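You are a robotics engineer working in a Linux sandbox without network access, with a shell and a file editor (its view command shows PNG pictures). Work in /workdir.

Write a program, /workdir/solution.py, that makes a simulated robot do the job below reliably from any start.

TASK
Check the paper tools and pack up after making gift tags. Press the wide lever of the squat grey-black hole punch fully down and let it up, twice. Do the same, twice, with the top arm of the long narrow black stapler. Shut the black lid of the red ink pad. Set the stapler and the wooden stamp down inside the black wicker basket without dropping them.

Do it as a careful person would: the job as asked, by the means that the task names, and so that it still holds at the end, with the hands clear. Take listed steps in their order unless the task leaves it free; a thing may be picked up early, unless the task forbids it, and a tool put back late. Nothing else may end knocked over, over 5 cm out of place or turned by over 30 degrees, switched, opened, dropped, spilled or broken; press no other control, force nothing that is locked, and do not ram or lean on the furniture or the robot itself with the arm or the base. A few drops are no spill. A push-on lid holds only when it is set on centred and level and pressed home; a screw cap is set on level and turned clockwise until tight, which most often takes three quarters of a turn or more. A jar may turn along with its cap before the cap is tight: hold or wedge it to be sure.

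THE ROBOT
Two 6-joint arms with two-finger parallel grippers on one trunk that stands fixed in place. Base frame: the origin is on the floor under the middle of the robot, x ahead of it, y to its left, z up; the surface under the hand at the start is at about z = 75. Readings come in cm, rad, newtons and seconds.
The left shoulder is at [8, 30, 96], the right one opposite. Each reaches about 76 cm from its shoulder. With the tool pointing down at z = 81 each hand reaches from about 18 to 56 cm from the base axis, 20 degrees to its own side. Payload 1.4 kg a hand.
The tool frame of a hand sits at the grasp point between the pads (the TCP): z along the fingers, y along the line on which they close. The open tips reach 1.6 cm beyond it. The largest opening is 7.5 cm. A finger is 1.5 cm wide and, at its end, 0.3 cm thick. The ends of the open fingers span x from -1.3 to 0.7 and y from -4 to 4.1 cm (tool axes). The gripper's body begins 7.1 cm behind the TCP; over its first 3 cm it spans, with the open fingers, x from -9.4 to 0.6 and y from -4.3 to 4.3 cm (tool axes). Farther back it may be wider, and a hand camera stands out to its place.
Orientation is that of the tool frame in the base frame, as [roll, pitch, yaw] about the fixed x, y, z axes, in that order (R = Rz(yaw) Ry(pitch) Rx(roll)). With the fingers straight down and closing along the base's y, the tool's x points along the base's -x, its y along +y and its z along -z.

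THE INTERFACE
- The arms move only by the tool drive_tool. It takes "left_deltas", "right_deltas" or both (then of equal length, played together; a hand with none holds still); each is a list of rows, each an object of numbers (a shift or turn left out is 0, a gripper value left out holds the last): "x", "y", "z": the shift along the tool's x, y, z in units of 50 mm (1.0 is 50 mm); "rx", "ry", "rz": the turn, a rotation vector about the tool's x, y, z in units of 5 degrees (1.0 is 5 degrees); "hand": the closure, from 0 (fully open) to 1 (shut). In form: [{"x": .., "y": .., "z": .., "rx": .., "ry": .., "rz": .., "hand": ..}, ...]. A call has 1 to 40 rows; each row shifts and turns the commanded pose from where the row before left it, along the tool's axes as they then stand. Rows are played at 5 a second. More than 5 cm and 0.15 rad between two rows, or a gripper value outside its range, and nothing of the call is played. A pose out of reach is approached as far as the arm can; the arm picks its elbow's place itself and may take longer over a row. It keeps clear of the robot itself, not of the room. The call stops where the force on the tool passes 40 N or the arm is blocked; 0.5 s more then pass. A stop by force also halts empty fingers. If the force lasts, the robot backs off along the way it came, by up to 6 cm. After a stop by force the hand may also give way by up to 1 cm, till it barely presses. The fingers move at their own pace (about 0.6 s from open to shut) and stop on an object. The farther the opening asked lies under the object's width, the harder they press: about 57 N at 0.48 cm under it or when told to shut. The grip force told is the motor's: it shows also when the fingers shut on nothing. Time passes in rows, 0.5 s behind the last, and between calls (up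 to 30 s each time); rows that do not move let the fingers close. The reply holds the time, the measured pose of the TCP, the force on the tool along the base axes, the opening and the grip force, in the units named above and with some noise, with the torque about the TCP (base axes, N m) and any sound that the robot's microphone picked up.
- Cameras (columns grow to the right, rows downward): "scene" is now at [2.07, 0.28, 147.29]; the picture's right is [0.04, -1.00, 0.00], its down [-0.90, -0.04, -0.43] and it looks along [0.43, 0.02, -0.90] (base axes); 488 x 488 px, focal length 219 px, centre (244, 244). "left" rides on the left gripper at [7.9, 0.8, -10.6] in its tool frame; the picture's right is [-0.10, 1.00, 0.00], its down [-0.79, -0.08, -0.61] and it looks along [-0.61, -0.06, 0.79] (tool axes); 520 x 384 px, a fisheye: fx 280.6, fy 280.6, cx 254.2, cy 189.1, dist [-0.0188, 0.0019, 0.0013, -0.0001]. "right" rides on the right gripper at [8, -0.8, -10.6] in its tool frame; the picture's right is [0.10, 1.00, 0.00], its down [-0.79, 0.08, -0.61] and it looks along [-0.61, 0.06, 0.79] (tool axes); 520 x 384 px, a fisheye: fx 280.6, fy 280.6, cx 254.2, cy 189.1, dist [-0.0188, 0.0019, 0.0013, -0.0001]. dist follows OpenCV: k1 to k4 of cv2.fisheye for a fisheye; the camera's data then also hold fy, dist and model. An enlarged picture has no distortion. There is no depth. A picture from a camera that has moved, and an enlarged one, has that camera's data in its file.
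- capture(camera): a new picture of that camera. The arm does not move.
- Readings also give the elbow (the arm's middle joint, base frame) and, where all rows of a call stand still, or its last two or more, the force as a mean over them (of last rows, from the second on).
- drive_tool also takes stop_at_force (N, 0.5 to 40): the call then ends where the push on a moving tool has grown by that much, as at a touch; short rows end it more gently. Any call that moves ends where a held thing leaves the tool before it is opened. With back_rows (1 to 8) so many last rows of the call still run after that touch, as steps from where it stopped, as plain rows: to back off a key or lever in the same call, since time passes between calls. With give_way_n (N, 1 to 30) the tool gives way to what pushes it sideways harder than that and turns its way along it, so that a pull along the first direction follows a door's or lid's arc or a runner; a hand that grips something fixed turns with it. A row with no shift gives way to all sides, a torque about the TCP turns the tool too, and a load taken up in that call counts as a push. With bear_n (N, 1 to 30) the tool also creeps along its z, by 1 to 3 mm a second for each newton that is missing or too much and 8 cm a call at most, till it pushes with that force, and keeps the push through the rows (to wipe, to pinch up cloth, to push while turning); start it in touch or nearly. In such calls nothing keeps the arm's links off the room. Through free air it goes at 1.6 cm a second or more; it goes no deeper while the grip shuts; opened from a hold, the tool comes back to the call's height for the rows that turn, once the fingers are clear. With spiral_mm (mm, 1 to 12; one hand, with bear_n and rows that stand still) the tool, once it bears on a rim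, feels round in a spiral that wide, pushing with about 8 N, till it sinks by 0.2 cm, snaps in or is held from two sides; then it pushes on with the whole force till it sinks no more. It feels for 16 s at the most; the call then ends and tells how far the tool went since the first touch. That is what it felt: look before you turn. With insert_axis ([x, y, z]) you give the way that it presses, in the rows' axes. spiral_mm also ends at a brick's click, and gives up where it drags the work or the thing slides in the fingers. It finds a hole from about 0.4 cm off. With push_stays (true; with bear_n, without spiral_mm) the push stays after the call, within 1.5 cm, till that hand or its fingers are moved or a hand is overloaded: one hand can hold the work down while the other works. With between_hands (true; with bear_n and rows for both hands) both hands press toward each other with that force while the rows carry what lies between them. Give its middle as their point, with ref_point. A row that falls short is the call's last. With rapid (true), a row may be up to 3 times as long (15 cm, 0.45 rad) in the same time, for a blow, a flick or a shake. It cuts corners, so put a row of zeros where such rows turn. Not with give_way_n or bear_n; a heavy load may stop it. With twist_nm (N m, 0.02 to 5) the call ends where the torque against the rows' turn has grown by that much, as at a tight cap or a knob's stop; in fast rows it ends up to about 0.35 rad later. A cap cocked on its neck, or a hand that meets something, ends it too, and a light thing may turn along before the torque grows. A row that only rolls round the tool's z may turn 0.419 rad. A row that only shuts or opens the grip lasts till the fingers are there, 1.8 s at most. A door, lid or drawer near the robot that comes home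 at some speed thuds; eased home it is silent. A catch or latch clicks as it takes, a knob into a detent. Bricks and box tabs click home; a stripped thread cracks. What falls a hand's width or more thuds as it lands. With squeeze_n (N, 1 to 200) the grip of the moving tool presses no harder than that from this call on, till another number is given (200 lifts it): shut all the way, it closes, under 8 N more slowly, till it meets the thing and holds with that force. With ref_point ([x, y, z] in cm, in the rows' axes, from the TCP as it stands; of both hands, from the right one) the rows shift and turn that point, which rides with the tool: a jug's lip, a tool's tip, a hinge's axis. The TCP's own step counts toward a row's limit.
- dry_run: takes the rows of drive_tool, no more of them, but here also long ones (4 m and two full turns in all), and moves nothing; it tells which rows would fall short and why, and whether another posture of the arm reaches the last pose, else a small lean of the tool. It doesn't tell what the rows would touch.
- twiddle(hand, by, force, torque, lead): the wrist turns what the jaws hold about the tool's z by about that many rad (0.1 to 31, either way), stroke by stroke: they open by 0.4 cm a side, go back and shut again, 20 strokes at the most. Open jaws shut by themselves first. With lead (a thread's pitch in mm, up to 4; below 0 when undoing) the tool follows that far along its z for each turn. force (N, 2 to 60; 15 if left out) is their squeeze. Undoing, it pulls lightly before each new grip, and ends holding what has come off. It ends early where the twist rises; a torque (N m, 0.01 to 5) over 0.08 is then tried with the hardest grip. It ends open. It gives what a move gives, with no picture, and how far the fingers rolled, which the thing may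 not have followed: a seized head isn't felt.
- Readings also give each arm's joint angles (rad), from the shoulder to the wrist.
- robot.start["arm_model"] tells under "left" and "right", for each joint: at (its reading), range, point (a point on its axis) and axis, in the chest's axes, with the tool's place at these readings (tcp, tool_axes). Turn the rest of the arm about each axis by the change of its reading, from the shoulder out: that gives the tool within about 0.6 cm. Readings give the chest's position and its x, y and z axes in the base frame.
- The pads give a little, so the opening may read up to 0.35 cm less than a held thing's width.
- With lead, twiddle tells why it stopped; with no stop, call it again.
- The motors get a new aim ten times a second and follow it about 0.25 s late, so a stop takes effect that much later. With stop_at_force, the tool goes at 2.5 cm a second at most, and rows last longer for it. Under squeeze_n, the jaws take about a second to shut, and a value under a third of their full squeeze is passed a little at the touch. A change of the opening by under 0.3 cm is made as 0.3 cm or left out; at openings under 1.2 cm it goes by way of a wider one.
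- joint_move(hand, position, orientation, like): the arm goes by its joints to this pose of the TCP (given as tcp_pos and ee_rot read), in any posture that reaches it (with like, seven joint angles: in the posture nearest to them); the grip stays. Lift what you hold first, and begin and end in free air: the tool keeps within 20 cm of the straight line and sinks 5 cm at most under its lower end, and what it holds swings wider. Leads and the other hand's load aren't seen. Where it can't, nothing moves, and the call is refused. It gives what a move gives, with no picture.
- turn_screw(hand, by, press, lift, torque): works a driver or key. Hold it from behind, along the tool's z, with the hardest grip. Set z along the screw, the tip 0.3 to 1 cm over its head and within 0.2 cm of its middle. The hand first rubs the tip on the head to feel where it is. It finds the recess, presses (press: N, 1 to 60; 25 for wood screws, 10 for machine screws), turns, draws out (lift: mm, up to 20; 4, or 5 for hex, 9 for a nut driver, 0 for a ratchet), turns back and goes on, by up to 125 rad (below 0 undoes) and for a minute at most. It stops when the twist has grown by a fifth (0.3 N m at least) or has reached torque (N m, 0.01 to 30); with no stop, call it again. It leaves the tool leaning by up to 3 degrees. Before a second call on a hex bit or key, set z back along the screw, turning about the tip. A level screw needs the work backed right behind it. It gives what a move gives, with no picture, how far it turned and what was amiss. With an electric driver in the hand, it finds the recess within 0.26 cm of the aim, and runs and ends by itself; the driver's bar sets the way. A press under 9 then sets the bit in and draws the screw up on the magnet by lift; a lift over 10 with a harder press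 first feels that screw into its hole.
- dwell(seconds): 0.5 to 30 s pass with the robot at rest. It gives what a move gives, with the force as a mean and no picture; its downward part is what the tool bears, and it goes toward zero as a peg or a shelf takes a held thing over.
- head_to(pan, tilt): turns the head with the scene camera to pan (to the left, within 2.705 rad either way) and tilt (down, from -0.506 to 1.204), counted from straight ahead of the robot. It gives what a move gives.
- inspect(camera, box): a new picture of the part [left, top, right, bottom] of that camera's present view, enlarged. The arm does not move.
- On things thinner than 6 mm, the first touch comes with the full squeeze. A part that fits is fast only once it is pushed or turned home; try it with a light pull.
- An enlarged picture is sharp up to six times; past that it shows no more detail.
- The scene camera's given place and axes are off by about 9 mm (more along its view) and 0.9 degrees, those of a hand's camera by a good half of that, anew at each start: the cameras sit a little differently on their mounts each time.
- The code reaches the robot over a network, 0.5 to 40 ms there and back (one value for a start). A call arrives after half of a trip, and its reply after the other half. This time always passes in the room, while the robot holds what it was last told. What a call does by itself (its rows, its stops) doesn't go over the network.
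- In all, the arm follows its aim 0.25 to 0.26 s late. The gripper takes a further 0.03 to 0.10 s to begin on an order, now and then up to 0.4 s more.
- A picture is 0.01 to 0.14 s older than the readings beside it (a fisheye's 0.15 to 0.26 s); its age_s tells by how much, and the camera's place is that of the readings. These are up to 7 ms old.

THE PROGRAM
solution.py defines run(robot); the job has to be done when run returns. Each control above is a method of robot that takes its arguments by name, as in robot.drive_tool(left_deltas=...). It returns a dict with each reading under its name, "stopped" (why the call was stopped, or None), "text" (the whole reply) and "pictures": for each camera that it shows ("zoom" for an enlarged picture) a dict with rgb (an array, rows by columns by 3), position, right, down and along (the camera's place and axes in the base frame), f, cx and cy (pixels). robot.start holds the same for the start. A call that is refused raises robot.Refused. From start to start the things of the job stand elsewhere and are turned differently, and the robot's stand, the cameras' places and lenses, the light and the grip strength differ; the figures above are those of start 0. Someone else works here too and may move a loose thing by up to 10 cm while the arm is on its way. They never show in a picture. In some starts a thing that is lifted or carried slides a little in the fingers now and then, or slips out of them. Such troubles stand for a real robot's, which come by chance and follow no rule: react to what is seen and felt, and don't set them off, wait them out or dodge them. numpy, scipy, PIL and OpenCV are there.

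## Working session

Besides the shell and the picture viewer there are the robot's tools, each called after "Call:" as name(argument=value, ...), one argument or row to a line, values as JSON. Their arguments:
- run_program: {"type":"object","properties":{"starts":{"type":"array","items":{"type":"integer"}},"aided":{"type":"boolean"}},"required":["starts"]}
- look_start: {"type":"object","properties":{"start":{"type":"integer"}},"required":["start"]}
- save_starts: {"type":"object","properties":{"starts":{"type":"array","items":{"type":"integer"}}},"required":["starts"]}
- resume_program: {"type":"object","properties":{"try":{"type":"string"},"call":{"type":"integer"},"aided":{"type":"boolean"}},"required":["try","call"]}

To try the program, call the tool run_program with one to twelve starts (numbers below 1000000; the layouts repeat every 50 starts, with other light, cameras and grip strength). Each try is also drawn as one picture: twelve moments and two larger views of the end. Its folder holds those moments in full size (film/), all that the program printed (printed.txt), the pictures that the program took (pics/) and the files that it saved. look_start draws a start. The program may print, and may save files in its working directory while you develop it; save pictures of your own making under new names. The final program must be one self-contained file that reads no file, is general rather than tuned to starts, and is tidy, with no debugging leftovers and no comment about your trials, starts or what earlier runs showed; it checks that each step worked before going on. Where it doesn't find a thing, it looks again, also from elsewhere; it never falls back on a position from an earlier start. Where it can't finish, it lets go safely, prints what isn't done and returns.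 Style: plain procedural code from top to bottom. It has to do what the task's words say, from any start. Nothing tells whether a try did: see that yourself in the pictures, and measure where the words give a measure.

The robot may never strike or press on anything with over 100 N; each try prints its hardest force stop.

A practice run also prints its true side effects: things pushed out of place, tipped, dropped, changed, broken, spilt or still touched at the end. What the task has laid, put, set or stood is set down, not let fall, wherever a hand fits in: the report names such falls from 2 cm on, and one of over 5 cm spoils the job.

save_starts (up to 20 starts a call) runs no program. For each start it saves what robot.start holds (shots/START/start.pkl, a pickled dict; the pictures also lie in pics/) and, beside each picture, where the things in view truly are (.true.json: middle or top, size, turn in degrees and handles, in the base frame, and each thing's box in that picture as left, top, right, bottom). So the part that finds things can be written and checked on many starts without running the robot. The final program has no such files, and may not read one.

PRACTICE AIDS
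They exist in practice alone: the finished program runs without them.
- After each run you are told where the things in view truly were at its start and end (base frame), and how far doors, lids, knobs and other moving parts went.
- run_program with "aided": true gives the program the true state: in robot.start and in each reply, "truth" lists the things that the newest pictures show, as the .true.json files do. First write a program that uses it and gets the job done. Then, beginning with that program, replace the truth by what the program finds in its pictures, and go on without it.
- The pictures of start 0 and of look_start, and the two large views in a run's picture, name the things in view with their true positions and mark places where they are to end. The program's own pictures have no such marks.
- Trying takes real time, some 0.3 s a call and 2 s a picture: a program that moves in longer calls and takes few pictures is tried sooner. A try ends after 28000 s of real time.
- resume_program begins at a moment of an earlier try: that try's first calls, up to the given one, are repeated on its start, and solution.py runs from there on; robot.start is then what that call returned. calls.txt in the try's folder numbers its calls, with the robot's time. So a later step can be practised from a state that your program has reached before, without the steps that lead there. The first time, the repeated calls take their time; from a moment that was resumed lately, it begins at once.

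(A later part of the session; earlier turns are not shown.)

```bash
cd /workdir; cat dev/p4_job.py; cat dev/hook.py; cat dev/inj_drop.py; cat dev/sum.sh
```

```text
# ---------------------------------------------------------------- getting about

HEAD_POSES = [(0.15, 0.95), (0.4, 0.9), (-0.2, 1.0)]


def travel(job, hand, goal):
    """Take the tool to a pose, round or over what is in the way. False if it was stopped."""
    return follow(job, hand, plan_route(job, hand, goal, all_but(job, None))[1])


def rise(job, hand, height):
    return follow(job, hand, zip(*raised(hand, *job["aim"][hand], np.linspace(0, height, 6)[1:])), pace=1.5)


def resting_pose(hand):
    """High up and to the side, out of the head's view of the table."""
    side = 1 if hand == "left" else -1
    return np.array([29.0, side * 49.0, TABLE + 26]), attitude(side * np.radians(40), np.radians(12), 0.0)


def withdraw(job):
    for hand in HANDS:
        for _ in range(3):
            if np.linalg.norm(pose_of(job, hand)[0] - resting_pose(hand)[0]) < 5:
                break
            if not travel(job, hand, resting_pose(hand)):
                rise(job, hand, 5)


def aim_head(job, pan, tilt):
    job["reading"] = job["robot"].head_to(pan=pan, tilt=tilt)
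    job["head_picture"] = job["robot"].capture(camera="scene")["pictures"]["scene"]


def get_ready(job):
    """Lift both hands clear of everything, swing them aside, and find the table."""
    for hand in HANDS:
        pos, rot = resting_pose(hand)
        rise(job, hand, max(pos[2] - job["aim"][hand][0][2], 0.1))
        follow(job, hand, zip(*swing(hand, job["aim"][hand], (pos, rot))))
        set_opening(job, hand, WIDE_OPEN)
        hand_view(job, hand)
    aim_head(job, *HEAD_POSES[0])
    map_table(job)


def search_from_above(job, hand, name):
    """Hold a hand out over the table and look for a thing with its camera."""
    spot = np.array([54.0, 14.0 if hand == "left" else -14.0, TABLE + 26])
    pos, rot = within_reach(hand, spot[None], attitude(bearing(hand, spot), np.radians(20), 0.0)[None])
    if crowding(job, hand, pos, rot, all_but(job, None), WIDE_OPEN)[0] < 10:
        set_opening(job, hand, WIDE_OPEN)
        if travel(job, hand, (pos[0], rot[0])):
            view = without(hand_view(job, hand), on_table(job))
            score, thing = best_match(job, view, ways_to_lie(name), lambda match: fit_from_hand(view, match, rot[0]))
            if score > 0.7:
                job["things"][name] = resting_at(thing, TABLE)
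        withdraw(job)


def survey(job, *needed):
    """Take the hands out of the way and look over the table. If a needed thing doesn't show, look again
    with the head turned other ways, and then with the empty hands. True if all of them were found."""
    withdraw(job)
    for head_pose in HEAD_POSES[1:] + HEAD_POSES[:1]:
        map_clutter(job, locate(job, [name for name in SHAPES if name not in job["packed"]]))
        if all(name in job["things"] for name in needed):
            return True
        aim_head(job, *head_pose)
    for name in needed:
        for hand in HANDS:
            if name not in job["things"] and not len(job["load"][hand]):
                search_from_above(job, hand, name)
    return all(name in job["things"] for name in needed)


def approach(job, name, planner):
    """Plan the work on a thing, bring the better placed hand close, and plan again from what
    its camera sees. Gives the plan, or None if the thing isn't there or can't be reached."""
    plan = min((planner(job, hand, name) for hand in HANDS), key=lambda plan: plan["cost"])
    for looks_left in (2, 1, 0):
        if plan["cost"] >= OUT_OF_QUESTION:
            return None
        hand, expected = plan["hand"], job["things"][name]
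        look_pos, look_rot = plan_look(job, hand, expected, plan["rot"])
        set_opening(job, hand, WIDE_OPEN)
        seen = travel(job, hand, (look_pos, look_rot)) and sight_from_hand(job, hand, expected)
        if not seen:
            job["poor_looks"].append(look_pos)
            return None
        miss = np.linalg.norm(middle_of(seen) - middle_of(expected))
        if looks_left == 2 and look_rot[2, 2] < -0.9 and miss < (2 if job["head_misses"] else 4):
            align_head(job, expected, seen)
        job["things"][name] = seen
        plan = planner(job, hand, name)
        if plan["cost"] < OUT_OF_QUESTION and (
                not looks_left or miss < 1.5 and np.linalg.norm(turn_between(look_rot, plan["rot"])) < 0.45):
            return plan
    return None


# ---------------------------------------------------------------- the levers and the lid

def press_once(job, plan):
    """Press a lever, harder step by step, past its knock at the end stop or until it sinks no
    further, and let it up. True if it went right down."""
    hand, rot = plan["hand"], plan["rot"]
    top, bottom = plan["top"] - rot @ FINGERTIP, plan["bottom"] - rot @ FINGERTIP
    settle(job, hand, top + 1.5 * UP)
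    if last_look(job, hand, plan["thing"]) is None:
        return False
    lag = lag_of(job, hand) * [0.5, 0.5, 0]
    follow(job, hand, [(top + lag, rot)], pace=0.5)
    heights, knocked = [np.inf], False
    for force in (12, 19, 24, 28, 32, 36, 40, 44):
        ran = follow(job, hand, [pushing_aim(hand, bottom + lag, rot, force)], pace=0.5)
        heights.append(tip_height(job, hand) - plan["bottom"][2])
        at_end = knocked or not ran or force > 30 and heights[-2] - heights[-1] < 0.12
        knocked = knocked or told(job, "thud")
        if at_end or heights[-1] < -1.7:
            break
    follow(job, hand, [(bottom + lag, rot)] * ran + [(top + lag + 2.5 * UP, rot)], pace=0.6)
    return min(heights) > -1.7 and (knocked or at_end and min(heights) < -0.3)


def work_lever(job, name):
    """Press a lever fully down and let it up, twice."""
    presses = 0
    for _ in range(5):
        plan = survey(job, name) and approach(job, name, plan_press)
        if plan:
            hand, rot = plan["hand"], plan["rot"]
            set_opening(job, hand, 0.0)
            if travel(job, hand, (plan["top"] - rot @ FINGERTIP + 2 * UP, rot)):
                while presses < 2 and press_once(job, plan):
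                    presses += 1
        if presses == 2:
            return True
    return False


def sweep_lid(job, plan):
    """Draw the lid down with the shut fingers and press it home. True if it clicked."""
    hand, (above, behind, *sweep) = plan["hand"], plan["sweep"]
    set_opening(job, hand, 0.0)
    if not travel(job, hand, above):
        return False
    settle(job, hand, above[0], 0.3)
    if last_look(job, hand, job["things"][PAD]) is None:
        return False
    follow(job, hand, [(behind[0] + 0.7 * lag_of(job, hand), behind[1])], pace=0.6)
    settle(job, hand, behind[0], 0.3)
    lag = 0.5 * lag_of(job, hand)
    ran = follow(job, hand, [(pos + lag, rot) for pos, rot in sweep], pace=0.6)
    clicked, (pos, rot) = told(job, "click"), sweep[-1]
    for force in (8, 16, 24):
        if ran and (force == 8 or not clicked):
            ran = follow(job, hand, [pushing_aim(hand, pos + lag, rot, force)], pace=0.5)
            clicked = clicked or told(job, "click")
    if ran:
        follow(job, hand, [(pos + lag, rot)], pace=0.6)
    rise(job, hand, 4)
    job["things"][PAD] = with_lid(job["things"][PAD], 0.0)
    return clicked


def shut_lid(job, name):
    """Shut the pad. It has to look shut, and to have clicked or have been pressed once more."""
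    sweeps, clicked = 0, False
    for _ in range(6):
        if survey(job, name):
            score, pad = inspected(job, job["things"][name], all_but(job, name))
            if score > 0.5:
                job["things"][name] = pad
            if job["things"][name]["lid"] < 0.2 and (clicked or sweeps > 1):
                return True
            plan = approach(job, name, plan_lid)
            if plan:
                clicked = sweep_lid(job, plan)
                sweeps += 1
    return False


# ---------------------------------------------------------------- packing

def holding(job, grasp):
    return abs(opening_of(job, grasp["hand"]) - grasp["width"]) < 0.9


def let_go(job, hand):
    """Open the fingers a little and take them up and away."""
    set_opening(job, hand, min(opening_of(job, hand) + 2.4, WIDE_OPEN))
    job["load"][hand] = NO_LOAD
    pos, rot = job["aim"][hand]
    follow(job, hand, [(pos - 1.5 * rot[:, 2] + 2.5 * UP, rot)], pace=0.8)


def pick_up(job, name, plan):
    """Grip the thing and lift it a little. Gives the thing as it stood and the grasp as made, or None."""
    hand, pos, rot = plan["hand"], plan["pos"], plan["rot"]
    set_opening(job, hand, plan["opening"])
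    ready = pos - 3.5 * rot[:, 2] + 1.0 * UP
    if not travel(job, hand, (ready, rot)):
        return None
    settle(job, hand, ready)
    shift = last_look(job, hand, job["things"][name])
    if shift is None:
        return None
    if follow(job, hand, [(pos + shift + 0.6 * lag_of(job, hand), rot)], pace=0.7):
        settle(job, hand, pos + shift)
        drive(job, hand, [{"hand": 1.0}, STILL, STILL])
        if holding(job, plan):
            grasp = dict(plan, pos=pose_of(job, hand)[0], rot=pose_of(job, hand)[1])
            job["packed"].pop(name, None)
            thing = job["things"].pop(name)
            thing = dict(thing, pos=thing["pos"] + shift)
            job["load"][hand] = load_of(thing, grasp["pos"], grasp["rot"])
            follow(job, hand, [(job["aim"][hand][0] + 4 * UP, rot)], pace=0.7)
            return thing, grasp
    let_go(job, hand)
    return None


def lower(job, hand, pos):
    """Lower a held thing in small steps until the hand no longer follows. True if that is near pos."""
    settle(job, hand, pos + 3 * UP, 0.3)
    heights = []
    for step in (2.2,) + (0.8,) * 9:
        aim_pos, aim_rot = job["aim"][hand]
        ran = follow(job, hand, [(aim_pos - step * UP, aim_rot)], pace=0.4)
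        heights.append(pose_of(job, hand)[0][2])
        pushing = -lag_of(job, hand)[2]
        if not ran or pushing > 3 or len(heights) > 2 and heights[-3] - heights[-1] < 0.45:
            break
    follow(job, hand, [(job["aim"][hand][0] + 0.7 * max(pushing, 0) * UP, aim_rot)], pace=0.5)
    return np.linalg.norm(pose_of(job, hand)[0] - pos) < 4


def place_in_basket(job, thing, grasp):
    """Bring the thing over the basket, see that the basket is still there, and choose a place in it."""
    hand, placing = grasp["hand"], plan_into_basket(job, thing, grasp)
    if placing["cost"] < OUT_OF_QUESTION:
        over = raised(hand, placing["pos"], placing["rot"], np.array([BASKET_HEIGHT + 4]))
        if travel(job, hand, (over[0][0], over[1][0])):
            locate(job, [BASKET])
            if BASKET in job["things"] or survey(job, BASKET):
                return plan_into_basket(job, thing, grasp)
    return None


def set_down(job, thing, grasp, to_basket):
    """Set the held thing down in the basket or on the table. True if it stands there, still held."""
    hand = grasp["hand"]
    placing = place_in_basket(job, thing, grasp) if to_basket else plan_onto_table(job, thing, grasp, 2)[0]
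    if not (placing and placing["cost"] < OUT_OF_QUESTION and holding(job, grasp)
            and travel(job, hand, (placing["pos"] + 3 * UP, placing["rot"]))
            and lower(job, hand, placing["pos"]) and holding(job, grasp)):
        return False
    if to_basket:
        note_packed(job, placing["thing"])
    else:
        job["things"][thing["name"]] = placing["thing"]
    return True


def carry(job, name, plan):
    """Move the thing as planned, or failing that put it back. Afterwards the hand is empty.
    True if the thing was set down in the basket."""
    lifted = pick_up(job, name, plan)
    if not lifted:
        return False
    hand, (thing, grasp) = plan["hand"], lifted
    for to_basket in (plan["to_basket"], plan["to_basket"], False, False):
        if not holding(job, grasp) or set_down(job, thing, grasp, to_basket and BASKET in job["things"]):
            break
        rise(job, hand, 3)
    else:
        travel(job, hand, (grasp["pos"] + 3 * UP, grasp["rot"]))
        lower(job, hand, grasp["pos"])
    let_go(job, hand)
    return name in job["packed"]


def is_packed(job, name):
    """Look for the thing in the basket. The wall may hide one that was set down there;
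    it then counts as packed unless it shows on the table."""
    withdraw(job)
    view = locate(job, [BASKET])
    seen = BASKET in job["things"] and find_in_basket(job, name)
    if seen:
        note_packed(job, seen)
    elif name in job["packed"] and discover(job, view, name, least=0.75):
        del job["packed"][name], job["things"][name]
    return name in job["packed"]


def pack(job, name):
    """Carry the thing, by way of the table if need be, until it has been set down in the basket."""
    for _ in range(7):
        plan = survey(job, name, BASKET) and approach(job, name, plan_carry)
        if plan:
            set_in = carry(job, name, plan)
            if is_packed(job, name) and set_in:
                return True
    if name in job["packed"]:
        print(f"The {name} fell into the basket and could not be set down anew.")
    return name in job["packed"]


# ---------------------------------------------------------------- the job

def run(robot):
    job = {"robot": robot, "reading": robot.start, "things": {}, "packed": {}, "poor_looks": [],
           "load": {hand: NO_LOAD for hand in HANDS}, "mount": {hand: (0.2, np.zeros(3)) for hand in HANDS},
           "head_error": np.zeros(3), "head_misses": []}
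    job["aim"] = {hand: pose_of(job, hand) for hand in HANDS}
    steps = [("press the hole punch twice", work_lever, PUNCH), ("press the stapler twice", work_lever, STAPLER),
             ("shut the ink pad", shut_lid, PAD), ("set the stapler in the basket", pack, STAPLER),
             ("set the stamp in the basket", pack, STAMP)]
    get_ready(job)
    while steps and steps[0][1](job, steps[0][2]):
        steps.pop(0)
    withdraw(job)
    print("Not done: " + "; ".join(step[0] for step in steps) if steps else "All done.")

# ======== DEV HOOK
import pickle, time
TN={PUNCH:('hole punch',-90),STAPLER:('stapler',0),PAD:('ink pad',90),STAMP:('boo stamp',0),BASKET:('boo basket',0)}
D={'T':{},'log':[],'views':[],'job':None}
def say(*a):
    t=D['job']['reading'].get('t',0) if D['job'] else 0
    D['log'].append((f'{t:.0f} '+' '.join(str(x) for x in a)).replace('np.float64','').replace(', ',',').replace('.0,',',').replace('.0]',']').replace("'",''))
def rr(v,n=1): return np.round(np.asarray(v,float),n).tolist()
def terr(th):
    if th is None: return 'None'
    t=D['T'].get(TN[th['name']][0])
    y=np.degrees(np.arctan2(th['rot'][1,0],th['rot'][0,0]))
    if not t: return f"{th['name'][-5:]}@{rr(th['pos'][:2])}{y:.0f}"
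    y=(y-t['yaw']-TN[th['name']][1]+180)%360-180
    if th['name'] in(STAMP,BASKET): y=(y+90)%180-90
    return f"{th['name'][-5:]}{rr(th['pos'][:2]-t['centre'][:2])}{y:.0f}"+('' if is_upright(th) else 'LYING')
def now(k): return D['T'].get(k,{}).get('now')
class Spy:
    def __init__(s,r): s.r=r; s.start=r.start; s.Refused=r.Refused; s.n=0; s.note(r.start)
    def note(s,o):
        for t in o.get('truth') or []:
            old=D['T'].get(t['name'])
            if old and 'size' in t and 'tag' not in t['name'] and (np.linalg.norm(np.array(old['centre'])-t['centre'])>0.5 or abs(old.get('tilt',0)-t.get('tilt',0))>5) and not any(len(l) for l in D['job']['load'].values()) or old and t['name']=='boo basket' and np.linalg.norm(np.array(old['centre'])-t['centre'])>0.15:
                say('  MOVED',t['name'],old['centre'],old['yaw'],'->',t['centre'],t['yaw'],'tilt',t.get('tilt'),'call',s.n)
            D['T'][t['name']]=t
    def __getattr__(s,k):
        def f(**a):
            o=getattr(s.r,k)(**a); s.n+=1; s.note(o); D['n']=s.n
            if o.get('stopped') and 'as much as was asked' not in o['stopped']: say('  STOP',s.n,str(o['stopped'])[:230])
            for l in o.get('text','').split('\n'):
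                if 'out of reach' in l or 'slip' in l or 'slid' in l: say('  REACH',s.n,l[:200])
                if any(w in l.lower() for w in('sound','heard','click','thud')): say('  SND',s.n,l[7:40])
            return o
        return f
def wrap(name,after=None,before=None):
    f=globals()[name]
    def g(*a,**k):
        if before: before(*a,**k)
        r=f(*a,**k)
        if after: after(r,*a,**k)
        return r
    globals()[name]=g
def tilt(rot): return int(np.degrees(np.arccos(-rot[2,2])))
def keep(tag,view,things):
    im=view['rgb'][...,::-1].copy(); im[view['hidden']]=im[view['hidden']]*.7+40
    for th,col in things:
        if th is not None:
            for q in project(view,outline(th,view['position'],140)[0]): cv2.circle(im,tuple(np.clip(q,-999,999).astype(int).tolist()),1,col,-1)
    cv2.imwrite(f"v{D['n']:03d}_{tag}.jpg",im)
wrap('get_ready',before=lambda job:D.update(job=job),after=lambda r,job:say('mount',{h:(round(m[0],2),rr(m[1])) for h,m in job['mount'].items()}))
wrap('locate',lambda r,job,names:(say('locate',D['n'],' '.join(terr(job['things'].get(n)) for n in names)),keep('head',r,[(t,(0,0,255)) for t in job['things'].values()])))
wrap('hand_view',lambda r,job,h:D.update(hv=r,hvp=pose_of(job,h)))
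wrap('fit_from_hand',lambda r,*a:D.update(fit=max(r,D.get('fit',(-9,)),key=lambda f:f[0])))
def _s(r,job,h,th):
    sc,f=D.pop('fit')
    say('sight',D['n'],h,terr(f),'z',round(f['pos'][2]-f['rest']-TABLE,1),round(sc,2),'mount',round(job['mount'][h][0],2)); keep('hand',D['hv'],[(th,(255,0,0)),(f,(0,0,255))])
    pickle.dump(({k:D['hv'][k] for k in D['hv'] if k not in('cloth','wood','solid','dark','red','weave','grey')},D['hvp'],th),open(f"s{D['n']:03d}.pkl",'wb'))
wrap('sight_from_hand',_s)
def _c(r,job,h,th):
    say('check',D['n'],r is not None,terr(th),r is not None and rr(r)); keep('chk',D['hv'],[(th,(255,0,0))])
    pickle.dump(({k:D['hv'][k] for k in D['hv'] if k not in('cloth','wood','solid','dark','red','weave','grey')},D['hvp'],th,D['T'].get(TN[th['name']][0])),open(f"c{D['n']:03d}.pkl",'wb'))
wrap('last_look',_c)
wrap('approach',lambda r,job,n,p:say('plan',D['n'],n,r and (r['hand'],round(r['cost'],1),tilt(r['rot']),r.get('to_basket',''))))
wrap('plan_route',lambda r,job,h,*a:say('  ROUTE',D['n'],h,round(r[0],1)) if r[0]>30 else None)
def _t(r,job,h):
    D.setdefault('pp',[]).append(f"{r-TABLE:.2f}/{job['reading'][h+'_ft_force'][2]:.0f}N/{max(now('hole punch lever') or 0,now('stapler arm') or 0)}")
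wrap('tip_height',_t)
wrap('press_once',lambda r,job,p:say('press',r,round(p['bottom'][2]-TABLE,2),D.pop('pp',None),'up',now('hole punch lever'),now('stapler arm')))
wrap('sweep_lid',lambda r,job,p:say('lid',D['n'],r,now('ink pad lid'),D.pop('pp',None)))
wrap('inspected',lambda r,*a:say('  insp',terr(r[1]),round(r[0],2),int(np.degrees(r[1].get('lid',0))) or ''))
wrap('pick_up',lambda r,job,n,p:say('pick',D['n'],n,bool(r),'w',opening_of(job,p['hand']),D['T'].get(TN[n][0],{}).get('centre'),D['T'].get(TN[n][0],{}).get('tilt')))
wrap('follow',lambda r,job,h,*a,**k:D.setdefault('zz',[]).append(f"{pose_of(job,h)[0][2]-job['aim'][h][0][2]:.1f}/{pose_of(job,h)[0][2]-TABLE:.1f}/{job['reading'][h+'_ft_force'][2]:.0f}N/{(D['T'].get(TN[D['nm']][0],{}).get('foot_top_z') or [0])[0]-75:.1f}") if D.get('nm') else None)
def _d(r,job,th,g,tb):
    n=th['name']; t=D['T'].get(TN[n][0],{})
    say('down',D['n'],r,tb,'F',rr(job['reading'][g['hand']+'_ft_force'],0),'w',opening_of(job,g['hand']),terr(job['things'].get(n)),t.get('foot_top_z'),t.get('tilt'),now('stapler arm'))
wrap('set_down',_d,lambda job,th,*a:D.update(held=th['name']))
wrap('lower',lambda r,job,h,p:(D.update(nm=None),say('   lower',r,rr(pose_of(job,h)[0]-p),D.pop('zz')[-6:])),lambda *a:D.update(nm=D['held']))
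wrap('find_in_basket',lambda r,job,n:say('inbasket',D['n'],terr(r)))
wrap('search_from_above',lambda r,job,h,n:(say('above',D['n'],h,terr(job['things'].get(n)),round(D.pop('fit',[0])[0],2)),keep('above',D['hv'],[(job['things'].get(n),(0,0,255))])))
def _b(job,h,*a,**k): D['b0']=(D['T'].get('boo basket',{}).get('centre'),job['aim'][h],pose_of(job,h))
def _a(r,job,h,*a,**k):
    c0,aim0,p0=D['b0']; c1=D['T'].get('boo basket',{}).get('centre')
    if c0 and np.linalg.norm(np.array(c0)-c1)>0.12:
        say('  NUDGE',D['n'],h,rr(np.array(c1)-c0),rr(p0[0]),rr(pose_of(job,h)[0]),len(job['load'][h]))
        pickle.dump((h,aim0,p0,D['path'],pose_of(job,h),dict(job['things']),dict(D['T']),job['load'][h],opening_of(job,h)),open(f"n{D['n']:03d}.pkl",'wb'))
wrap('follow',_a,_b)
wrap('in_steps',lambda r,*a:D.update(path=r))
_run=run
def run(robot):
    t0=time.time()
    try: _run(Spy(robot))
    finally:
        say('end calls',D.get('n'),'wall',int(time.time()-t0)); open('log.txt','w').write('\n'.join(D['log'])+'\n')

# skip the first three steps; let each thing slip once, somewhere on its first way
work_lever=shut_lid=lambda job,name:True
_follow=follow; RNG=np.random.default_rng(int(time.time()*1000)%100000); DROPPED=set()
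def follow(job,hand,poses,pace=2.5):
    poses=list(poses); name=D.get('held')
    if len(job['load'][hand]) and pace==2.5 and name and name not in DROPPED and len(poses)>4:
        DROPPED.add(name); k=int(RNG.choice([RNG.uniform(.05,.4),RNG.uniform(.8,1)])*len(poses))+1
        _follow(job,hand,poses[:k],pace); w=opening_of(job,hand)
        set_opening(job,hand,w+1.5); drive(job,hand,[{"hand":1.0},STILL,STILL])
        t=D['T'][TN[name][0]]; say('DROP',D['n'],name,rr(pose_of(job,hand)[0]),'->',t['centre'],t['yaw'],t.get('tilt'))
        return False
    return _follow(job,hand,poses,pace)
#!/bin/bash
# compact digest of run logs: sum.sh 013
for d in /workdir/runs/$1_start*; do echo "== ${d##*/} $(tail -1 $d/log.txt)"
grep -E "${2:-STOP|MOVED|ROUTE|None|False [0-9w]|LYING|pick|down|lower}" $d/log.txt | cut -c1-${3:-170}; done
```

```bash
cd /workdir; cat runs/022_start28/log.txt | cut -c1-200; cat runs/022_start28/printed.txt; ls runs/022_start28; grep -h NUDGE runs/02[12]_*/log.txt
```

```text
17 mount {left: ((0.4),[0.3,0.2,-1]),right: ((0.46),[0.1,0,-1.2])}
17   insp asket[0.1,-0.6]-0 0.9 
17   insp k pad[-0.2,-0.3]-1 0.92 100
17   insp punch[-0.2,-0.3]-1 0.82 
17   insp apler[-0,-0.4]-0 0.97 
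17   insp stamp[-0,-0.5]-2 0.87 
17 locate 18 asket[0.1,-0.6]-0 k pad[-0.2,-0.3]-1 punch[-0.2,-0.3]-1 apler[-0,-0.4]-0 stamp[-0,-0.5]-2
46 sight 23 left apler[-0.1,-0.9]-1 z 0.6 0.93 mount 0.4
46 plan 23 stapler (left,(1.9),20,True)
53 check 28 True apler[-0.1,-0.9]-1 [-0,0.2,0.2]
59 pick 32 stapler True w 3.44 [40.1,-2.7,78.4] 3
65   SND 34 thud
67 DROP 35 stapler [57.1,16.2,98.4] -> [57,16.4,77.2] -11.0 0
67 down 35 False True F [-0,-1,-2] w 0.0 None [75.6,78.8] 0 -0.0
79 locate 40 asket[0.1,-1]-0
79 inbasket 41 apler[0.1,-1.1]-0
79 locate 42 asket[0.1,-1]-0 k pad[-0.2,-0.7]-0 punch[-0.2,-0.7]-0 stamp[0.2,-1]-8
95 sight 47 left apler[0.2,-0.5]-0 z 0.9 0.71 mount 0.4
95 plan 47 stapler (left,(0.8),30,True)
101 check 52 True apler[0.2,-0.5]-0 [0,-0,0.1]
107 pick 56 stapler True w 3.44 [55.7,16.6,78.5] 4
112 locate 58 asket[0.2,-0.7]-0
124    lower True [0.7,-0.1,0.3] [-0.8/6.5/-3N/2.9,-0.5/4.7/-2N/1.0,-0.1/4.2/0N/0.6,0.5/4.1/2N/0.6,1.2/4.0/6N/0.6,0.4/4.0/1N/0.6]
124 down 66 True True F [-0,0,1] w 3.44 apler[-0.4,0]1 [75.6,78.8] 1 -0.0
140 locate 71 asket[0.1,-0.7]-0
140 inbasket 72 apler[0.1,-0.8]-0
140 locate 73 asket[0.1,-0.7]-0 k pad[-0.2,-0.6]1 punch[-0.1,-0.4]-0 stamp[0.3,-0.7]-7
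171 sight 78 left stamp[-0.1,-0.6]-1 z 0.7 0.92 mount 0.42
171 plan 78 stamp (left,(8.1),33,True)
179 check 83 True stamp[-0.1,-0.6]-1 [-0,0,-0]
181   MOVED boo stamp [57.7,2.2,78.6] -152.0 -> [58.1,1.8,79] -164.0 tilt 13 call 85
184 pick 86 stamp True w 2.57 [57.9,1.8,82] 12
190   SND 88 thud
192 DROP 89 stamp [52.6,21.8,101.1] -> [44.3,25.6,77.1] -129.0 92
192 down 89 False True F [1,-1,0] w 0.0 None [75.4,78.9] 92 -0.0
204 locate 94 asket[0.1,-0.6]-0
204 inbasket 95 stamp[0.4,-2.3]-63
204 locate 96 asket[0.1,-0.6]-0 k pad[-0.2,-0.3]-1 punch[-0.2,-0.3]-0
219 sight 100 left stamp[0.9,-0.2]-84 z 0.8 0.56 mount 0.42
225 sight 104 left stamp[1.4,0.1]-89 z 0.7 0.52 mount 0.42
225 plan 104 stamp (left,(4.1),15,True)
234 check 110 True stamp[1.4,0.1]-89 [-0,-0.1,-0]
241 pick 115 stamp False w 2.39 [44.3,25.6,77.1] 92
250 locate 117 asket[0.1,-0.6]-0
250 inbasket 118 stamp[0.4,-2.3]-62
250 locate 119 asket[0.1,-0.6]-0 k pad[-0.2,-0.5]1 punch[-0.2,-0.3]-0
264 sight 123 left stamp[1,0.5]-73 z 0.8 0.49 mount 0.42
264 plan 123 stamp None
272 locate 125 asket[0.1,-0.6]-0 k pad[-0.2,-0.3]-1 punch[-0.2,-0.3]-0
286 sight 129 left stamp[1.2,0.5]-87 z 0.6 0.59 mount 0.42
294 sight 133 left stamp[1,-0.7]87 z 0.6 0.6 mount 0.42
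294 plan 133 stamp (left,(2.6),15,True)
302 check 139 True stamp[1,-0.7]87 [0,0.1,0]
310 pick 144 stamp False w 2.39 [44.3,25.6,77.1] 92
318 locate 146 asket[0.1,-0.6]-0
318 inbasket 147 stamp[0.4,-2.3]-63
318 locate 148 asket[0.1,-0.6]-0 k pad[-0.2,-0.5]1 punch[-0.2,-0.3]-0
333 sight 152 left stamp[-0.6,1.2]-77 z 0.4 0.5 mount 0.42
340 sight 156 left stamp[-0.4,2.1]-71 z 0.9 0.59 mount 0.42
340 plan 156 stamp (left,(12.6),17,True)
348 check 161 True stamp[-0.4,2.1]-71 [-0.1,0.1,-0]
356 pick 166 stamp False w 2.39 [44.3,25.6,77.1] 92
363 locate 168 asket[0.1,-0.6]-0
363 inbasket 169 stamp[0.4,-2.3]-63
363 locate 170 asket[0.1,-0.6]-0 k pad[-0.2,-0.3]-1 punch[-0.2,-0.3]-0
379 sight 174 left stamp[-0.6,1]-78 z 0.4 0.58 mount 0.42
386 sight 178 left stamp[0.8,-0.8]-87 z 0.7 0.49 mount 0.42
386 plan 178 stamp None
395 locate 180 asket[0.1,-0.6]-0 k pad[-0.2,-0.5]1 punch[-0.2,-0.3]-0
409 sight 184 left stamp[1,-0.1]-86 z 1.1 0.56 mount 0.42
415 sight 188 left stamp[1.4,0.2]-88 z 0.8 0.56 mount 0.42
415 plan 188 stamp (left,(3.5),15,True)
424 check 194 True stamp[1.4,0.2]-88 [-0,-0,-0]
431 pick 199 stamp False w 2.39 [44.3,25.6,77.1] 92
440 locate 201 asket[0.1,-0.6]-0
440 inbasket 202 stamp[0.4,-2.2]-61
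440 end calls 202 wall 440
The stamp fell into the basket and could not be set down anew.
All done.
c028.pkl
c052.pkl
c083.pkl
c110.pkl
c139.pkl
c161.pkl
c194.pkl
calls.txt
film
film.png
log.txt
pics
printed.txt
s023.pkl
s047.pkl
s078.pkl
s100.pkl
s104.pkl
s123.pkl
s129.pkl
s133.pkl
s152.pkl
s156.pkl
s174.pkl
s178.pkl
s184.pkl
s188.pkl
solution.py
v018_head.jpg
v023_hand.jpg
v028_chk.jpg
v040_head.jpg
v042_head.jpg
v047_hand.jpg
v052_chk.jpg
v058_head.jpg
v071_head.jpg
v073_head.jpg
v078_hand.jpg
v083_chk.jpg
v094_head.jpg
v096_head.jpg
v100_hand.jpg
v104_hand.jpg
v110_chk.jpg
v117_head.jpg
v119_head.jpg
v123_hand.jpg
v125_head.jpg
v129_hand.jpg
v133_hand.jpg
v139_chk.jpg
v146_head.jpg
v148_head.jpg
v152_hand.jpg
v156_hand.jpg
v161_chk.jpg
v168_head.jpg
v170_head.jpg
v174_hand.jpg
v178_hand.jpg
v180_head.jpg
v184_hand.jpg
v188_hand.jpg
v194_chk.jpg
v201_head.jpg
134   NUDGE 67 left [0.2,0,0] [58.6,19.7,79.3] [58.9,19.7,79.1] 48
```

```bash
cd /workdir; cat dev/sheet.py | head -30; python3 - <<'E'
import cv2,numpy as np
ims=[cv2.imread('runs/022_start28/'+f) for f in ['v100_hand.jpg','v104_hand.jpg','v110_chk.jpg','v094_head.jpg']]
ims=[cv2.resize(i,(640,473)) for i in ims]
cv2.imwrite('dev/v.png',np.vstack([np.hstack(ims[:2]),np.hstack(ims[2:])]))
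E
ls runs/022_start28/pics | sed -n 1,60p | tr '\n' ' '
```

```text
import sys,glob,cv2,numpy as np,os
def sheet(files,out='/workdir/dev/v.png',cols=3,w=488,h=None):
    ims=[]
    h=h or w
    for f in files:
        im=cv2.imread(f) if isinstance(f,str) else f
        s=min(w/im.shape[1],h/im.shape[0]); im=cv2.resize(im,None,fx=s,fy=s,interpolation=cv2.INTER_AREA)
        c=np.zeros((h,w,3),np.uint8); c[:im.shape[0],:im.shape[1]]=im[:h,:w]
        if isinstance(f,str): cv2.putText(c,os.path.basename(f)[:-4],(3,14),0,0.5,(255,0,0),1)
        ims.append(c)
    while len(ims)%cols: ims.append(ims[0]*0)
    cv2.imwrite(out,np.vstack([np.hstack(ims[i:i+cols]) for i in range(0,len(ims),cols)]))
if __name__=='__main__':
    cols=int(os.environ.get('C',3)); w=int(os.environ.get('W',488)); h=int(os.environ.get('H',w))
    sheet(sys.argv[1:],cols=cols,w=w,h=h)
000_left.json 000_left.png 000_right.json 000_right.png 000_scene.json 000_scene.png 006_left.json 006_left.png 012_right.json 012_right.png 014_scene.json 014_scene.png 015_zoom.json 015_zoom.png 016_zoom.json 016_zoom.png 017_zoom.json 017_zoom.png 018_zoom.json 018_zoom.png 019_zoom.json 019_zoom.png 020_zoom.json 020_zoom.png 027_left.json 027_left.png 033_left.json 033_left.png 049_zoom.json 049_zoom.png 050_zoom.json 050_zoom.png 051_zoom.json 051_zoom.png 057_left.json 057_left.png 063_left.json 063_left.png 071_zoom.json 071_zoom.png 087_zoom.json 087_zoom.png 088_zoom.json 088_zoom.png 089_zoom.json 089_zoom.png 096_left.json 096_left.png 102_left.json 102_left.png 115_zoom.json 115_zoom.png 116_zoom.json 116_zoom.png 117_zoom.json 117_zoom.png 122_left.json 122_left.png 127_left.json 127_left.png 
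```

View /workdir/dev/v.png

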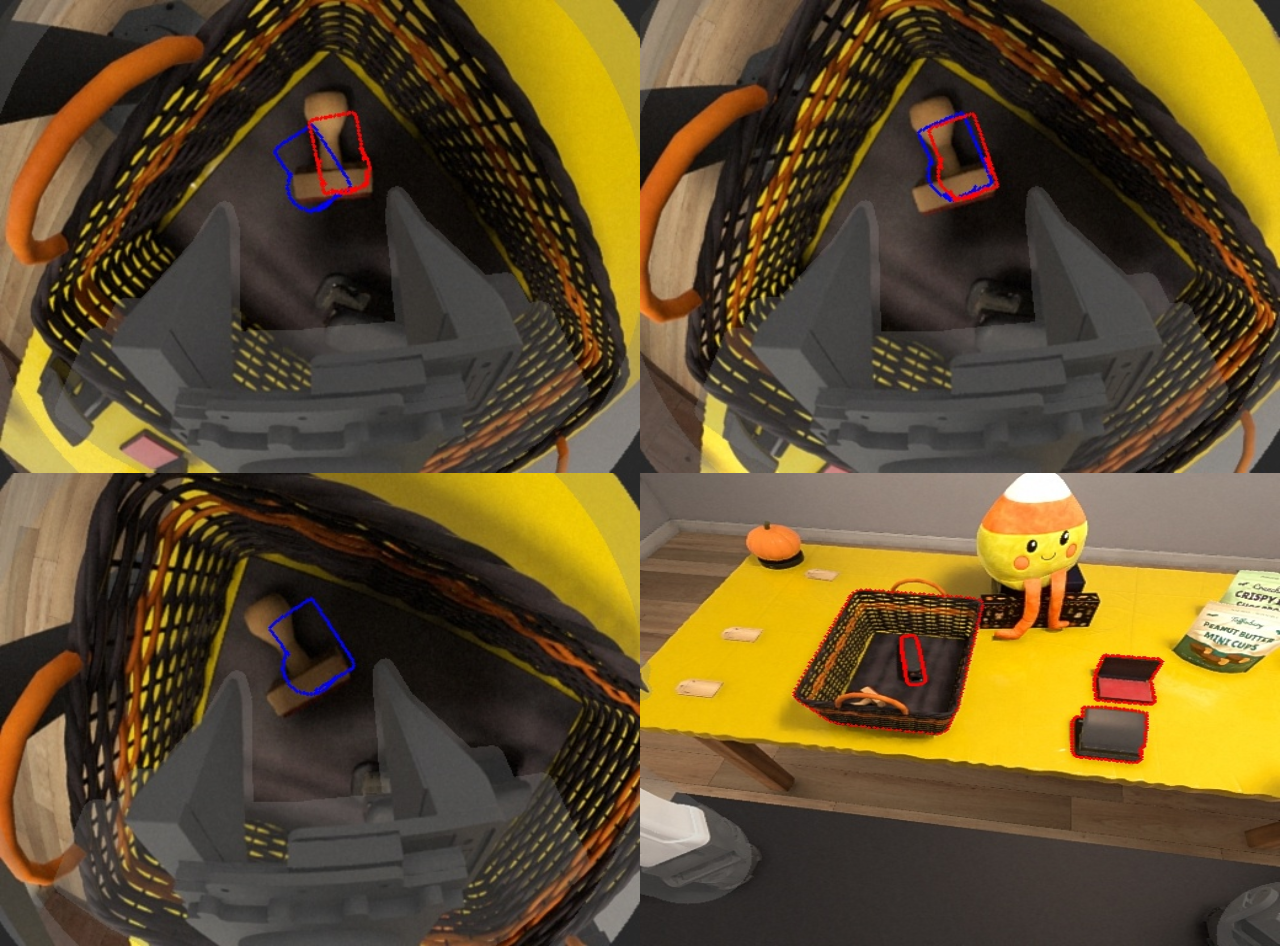

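```bash
cd /workdir; cat dev/t11.py; cat dev/t16.py | head -30; cat dev/t17.py | head -40
```

```text
# regression: saved hand sights
exec(open('/workdir/dev/t7.py').read().split("if __name__")[0])
from sheet import sheet
import re
ims=[];seen=set();out=[]
for f in sorted(sum([glob.glob(f'/workdir/runs/{p}/s[0-9]*.pkl') for p in sys.argv[1:]],[])):
    v,(pos,rot),th=pickle.load(open(f,'rb')); v.update(colour_maps(v['rgb']))
    key=(f.split('/')[-2],th['name'],tilt(rot)//3)
    if key in seen: continue
    seen.add(key)
    th=dict(th,colours=COLOURS[th['name']],rest=th.get('rest',0.),level=TABLE)
    sc,t=fit_from_hand(v,th,rot)
    out.append(f"{key[0][9:]} {th['name'][-5:]} {tilt(rot)} {(t['pos']-th['pos']).round(1)} {sc:.2f}".replace('  ',' '))
    im=v['rgb'][...,::-1].copy()
    for q in project(v,outline(t,v['position'],140)[0]): cv2.circle(im,tuple(q.astype(int).tolist()),1,(0,0,255),-1)
    cv2.putText(im,f"{f[14:-4]} {sc:.2f}",(5,20),0,.7,(255,0,0),2); ims.append((sc,im))
print(' | '.join(out))
sheet([im for sc,im in sorted(ims,key=lambda a:a[0])[:8]],cols=4,w=400,h=296)
exec(open('/workdir/dev/t12.py').read().split("if __name__")[0])
import pickle
from multiprocessing import Pool
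def chk(view,thing):
    fits=[]
    for distance in (1.0, 8.0):
        fit, seen_from, error = refine(view, search_near(view, thing, distance, 0), (0, 0, 0.4, 0.03, 0.03, 0), (1, 1, 0.05))
        score, in_sight = agreement(seen_from, fit, 0.3)
        fits.append((score*ramp(in_sight,.1,.35),in_sight,top_of(fit)-error[:3]-top_of(thing)))
    sc,ins,sh=max(fits,key=lambda f:f[0])
    return sc*(np.linalg.norm(sh)<1.4),1,sh
def one(f):
    v,(pos,rot),th,_=pickle.load(open(f,'rb')); v.update(colour_maps(v['rgb']))
    sc,ins,sh=chk(v,th); fake=[]
    for d in(3,5,8):
        for a in np.radians(np.arange(0,360,45)):
            o=th['rot']@[d*np.cos(a),d*np.sin(a),0]; fake.append(chk(v,shifted(th,o[0],o[1],0))[:2])
    return th['name'],f[14:-4],sc,ins,sh@rot,np.array(fake),v['hidden'].mean()
with Pool(2) as p: R=p.map(one,sorted(glob.glob('/workdir/runs/0*/c[0-9]*.pkl')))
for n in SHAPES:
    r=[a for a in R if a[0]==n]
    if not r: continue
    print(n,len(r),'min sc',np.sort([a[2] for a in r])[:5].round(2),'ins',np.sort([a[3] for a in r])[[0,len(r)//2]].round(2),'shift',np.mean([a[4] for a in r],0).round(2),np.std([a[4] for a in r],0).round(2))
    F=np.array([a[5] for a in r]).reshape(len(r),3,8,2)
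    for thr in(.4,.55): print('  accept@',thr,(((F[...,0]>thr)|(F[...,1]<.12)).mean(0)*100).round().astype(int).tolist())
    if n==STAMP: print([(a[1][9:],a[4].round(1).tolist()) for a in r])
exec(open('/workdir/dev/t14.py').read().split("if __name__=='__main__':\n    only")[0])
import pickle
from multiprocessing import Pool
_bm=best_match; L={}
def best_match(job,view,*a):
    L['r']=_bm(job,view,*a); L['v']=view; return L['r']
def go(v,basket,name):
    global head_view
    v=dict(v,**colour_maps(v['rgb'])); head_view=lambda *a:v
    find_in_basket({'things':{BASKET:basket},'table':np.full((100,151),9.)},name); return L['r']
def full(f):
    hv,hp,v,things,T=pickle.load(open(f,'rb')); name=STAMP if 'stamp' in f else STAPLER
    sc,t=go(v,things[BASKET],name)
    im=np.dstack([L['v']['wood' if name==STAMP else 'grey']*200]*3).astype(np.uint8); im[L['v']['hidden']]//=3
    if t:
        for q in project(v,outline(t,v['position'],140)[0]): cv2.circle(im,tuple(q.astype(int).tolist()),2,(0,0,255),-1)
    w=with_grey(dict(hv,**colour_maps(hv['rgb'])),things[BASKET]); hs,ht=fit_from_hand(w,t,hp[1])
    im=np.dstack([w['wood' if name==STAMP else 'grey']*200]*3).astype(np.uint8)
    for q in project(w,outline(ht,w['position'],140)[0]): cv2.circle(im,tuple(q.astype(int).tolist()),2,(0,0,255),-1)
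    return hs,f"h{hs:.2f} {np.linalg.norm(middle_of(ht)-middle_of(things[name])):.1f} {f.split('/')[-2][9:]}{name[-2:]} {sc:.2f} d{np.linalg.norm(middle_of(t)-middle_of(things[name])) if t else -1:.1f}{'' if not t or is_upright(t) else 'L'}",im
def empty(c):
    s,v,T=c; b=fit_from_head(v,T[BASKET],3,5); b,v,_=refine(v,b,(0,0,1.5,0,0,0))
    return s,[round(float(go(v,b,n)[0]),2) for n in(STAPLER,STAMP)]
if __name__=='__main__':
  with Pool(2) as p:
    R=p.map(full,sorted(glob.glob('/workdir/runs/0*/b[0-9]*.pkl'))); print(' | '.join(r[1] for r in R))
    sheet([r[2] for r in sorted(R,key=lambda r:r[0])[:8]],cols=8,w=220,h=220)
    print(p.map(empty,list(cases(BASKET))))
```

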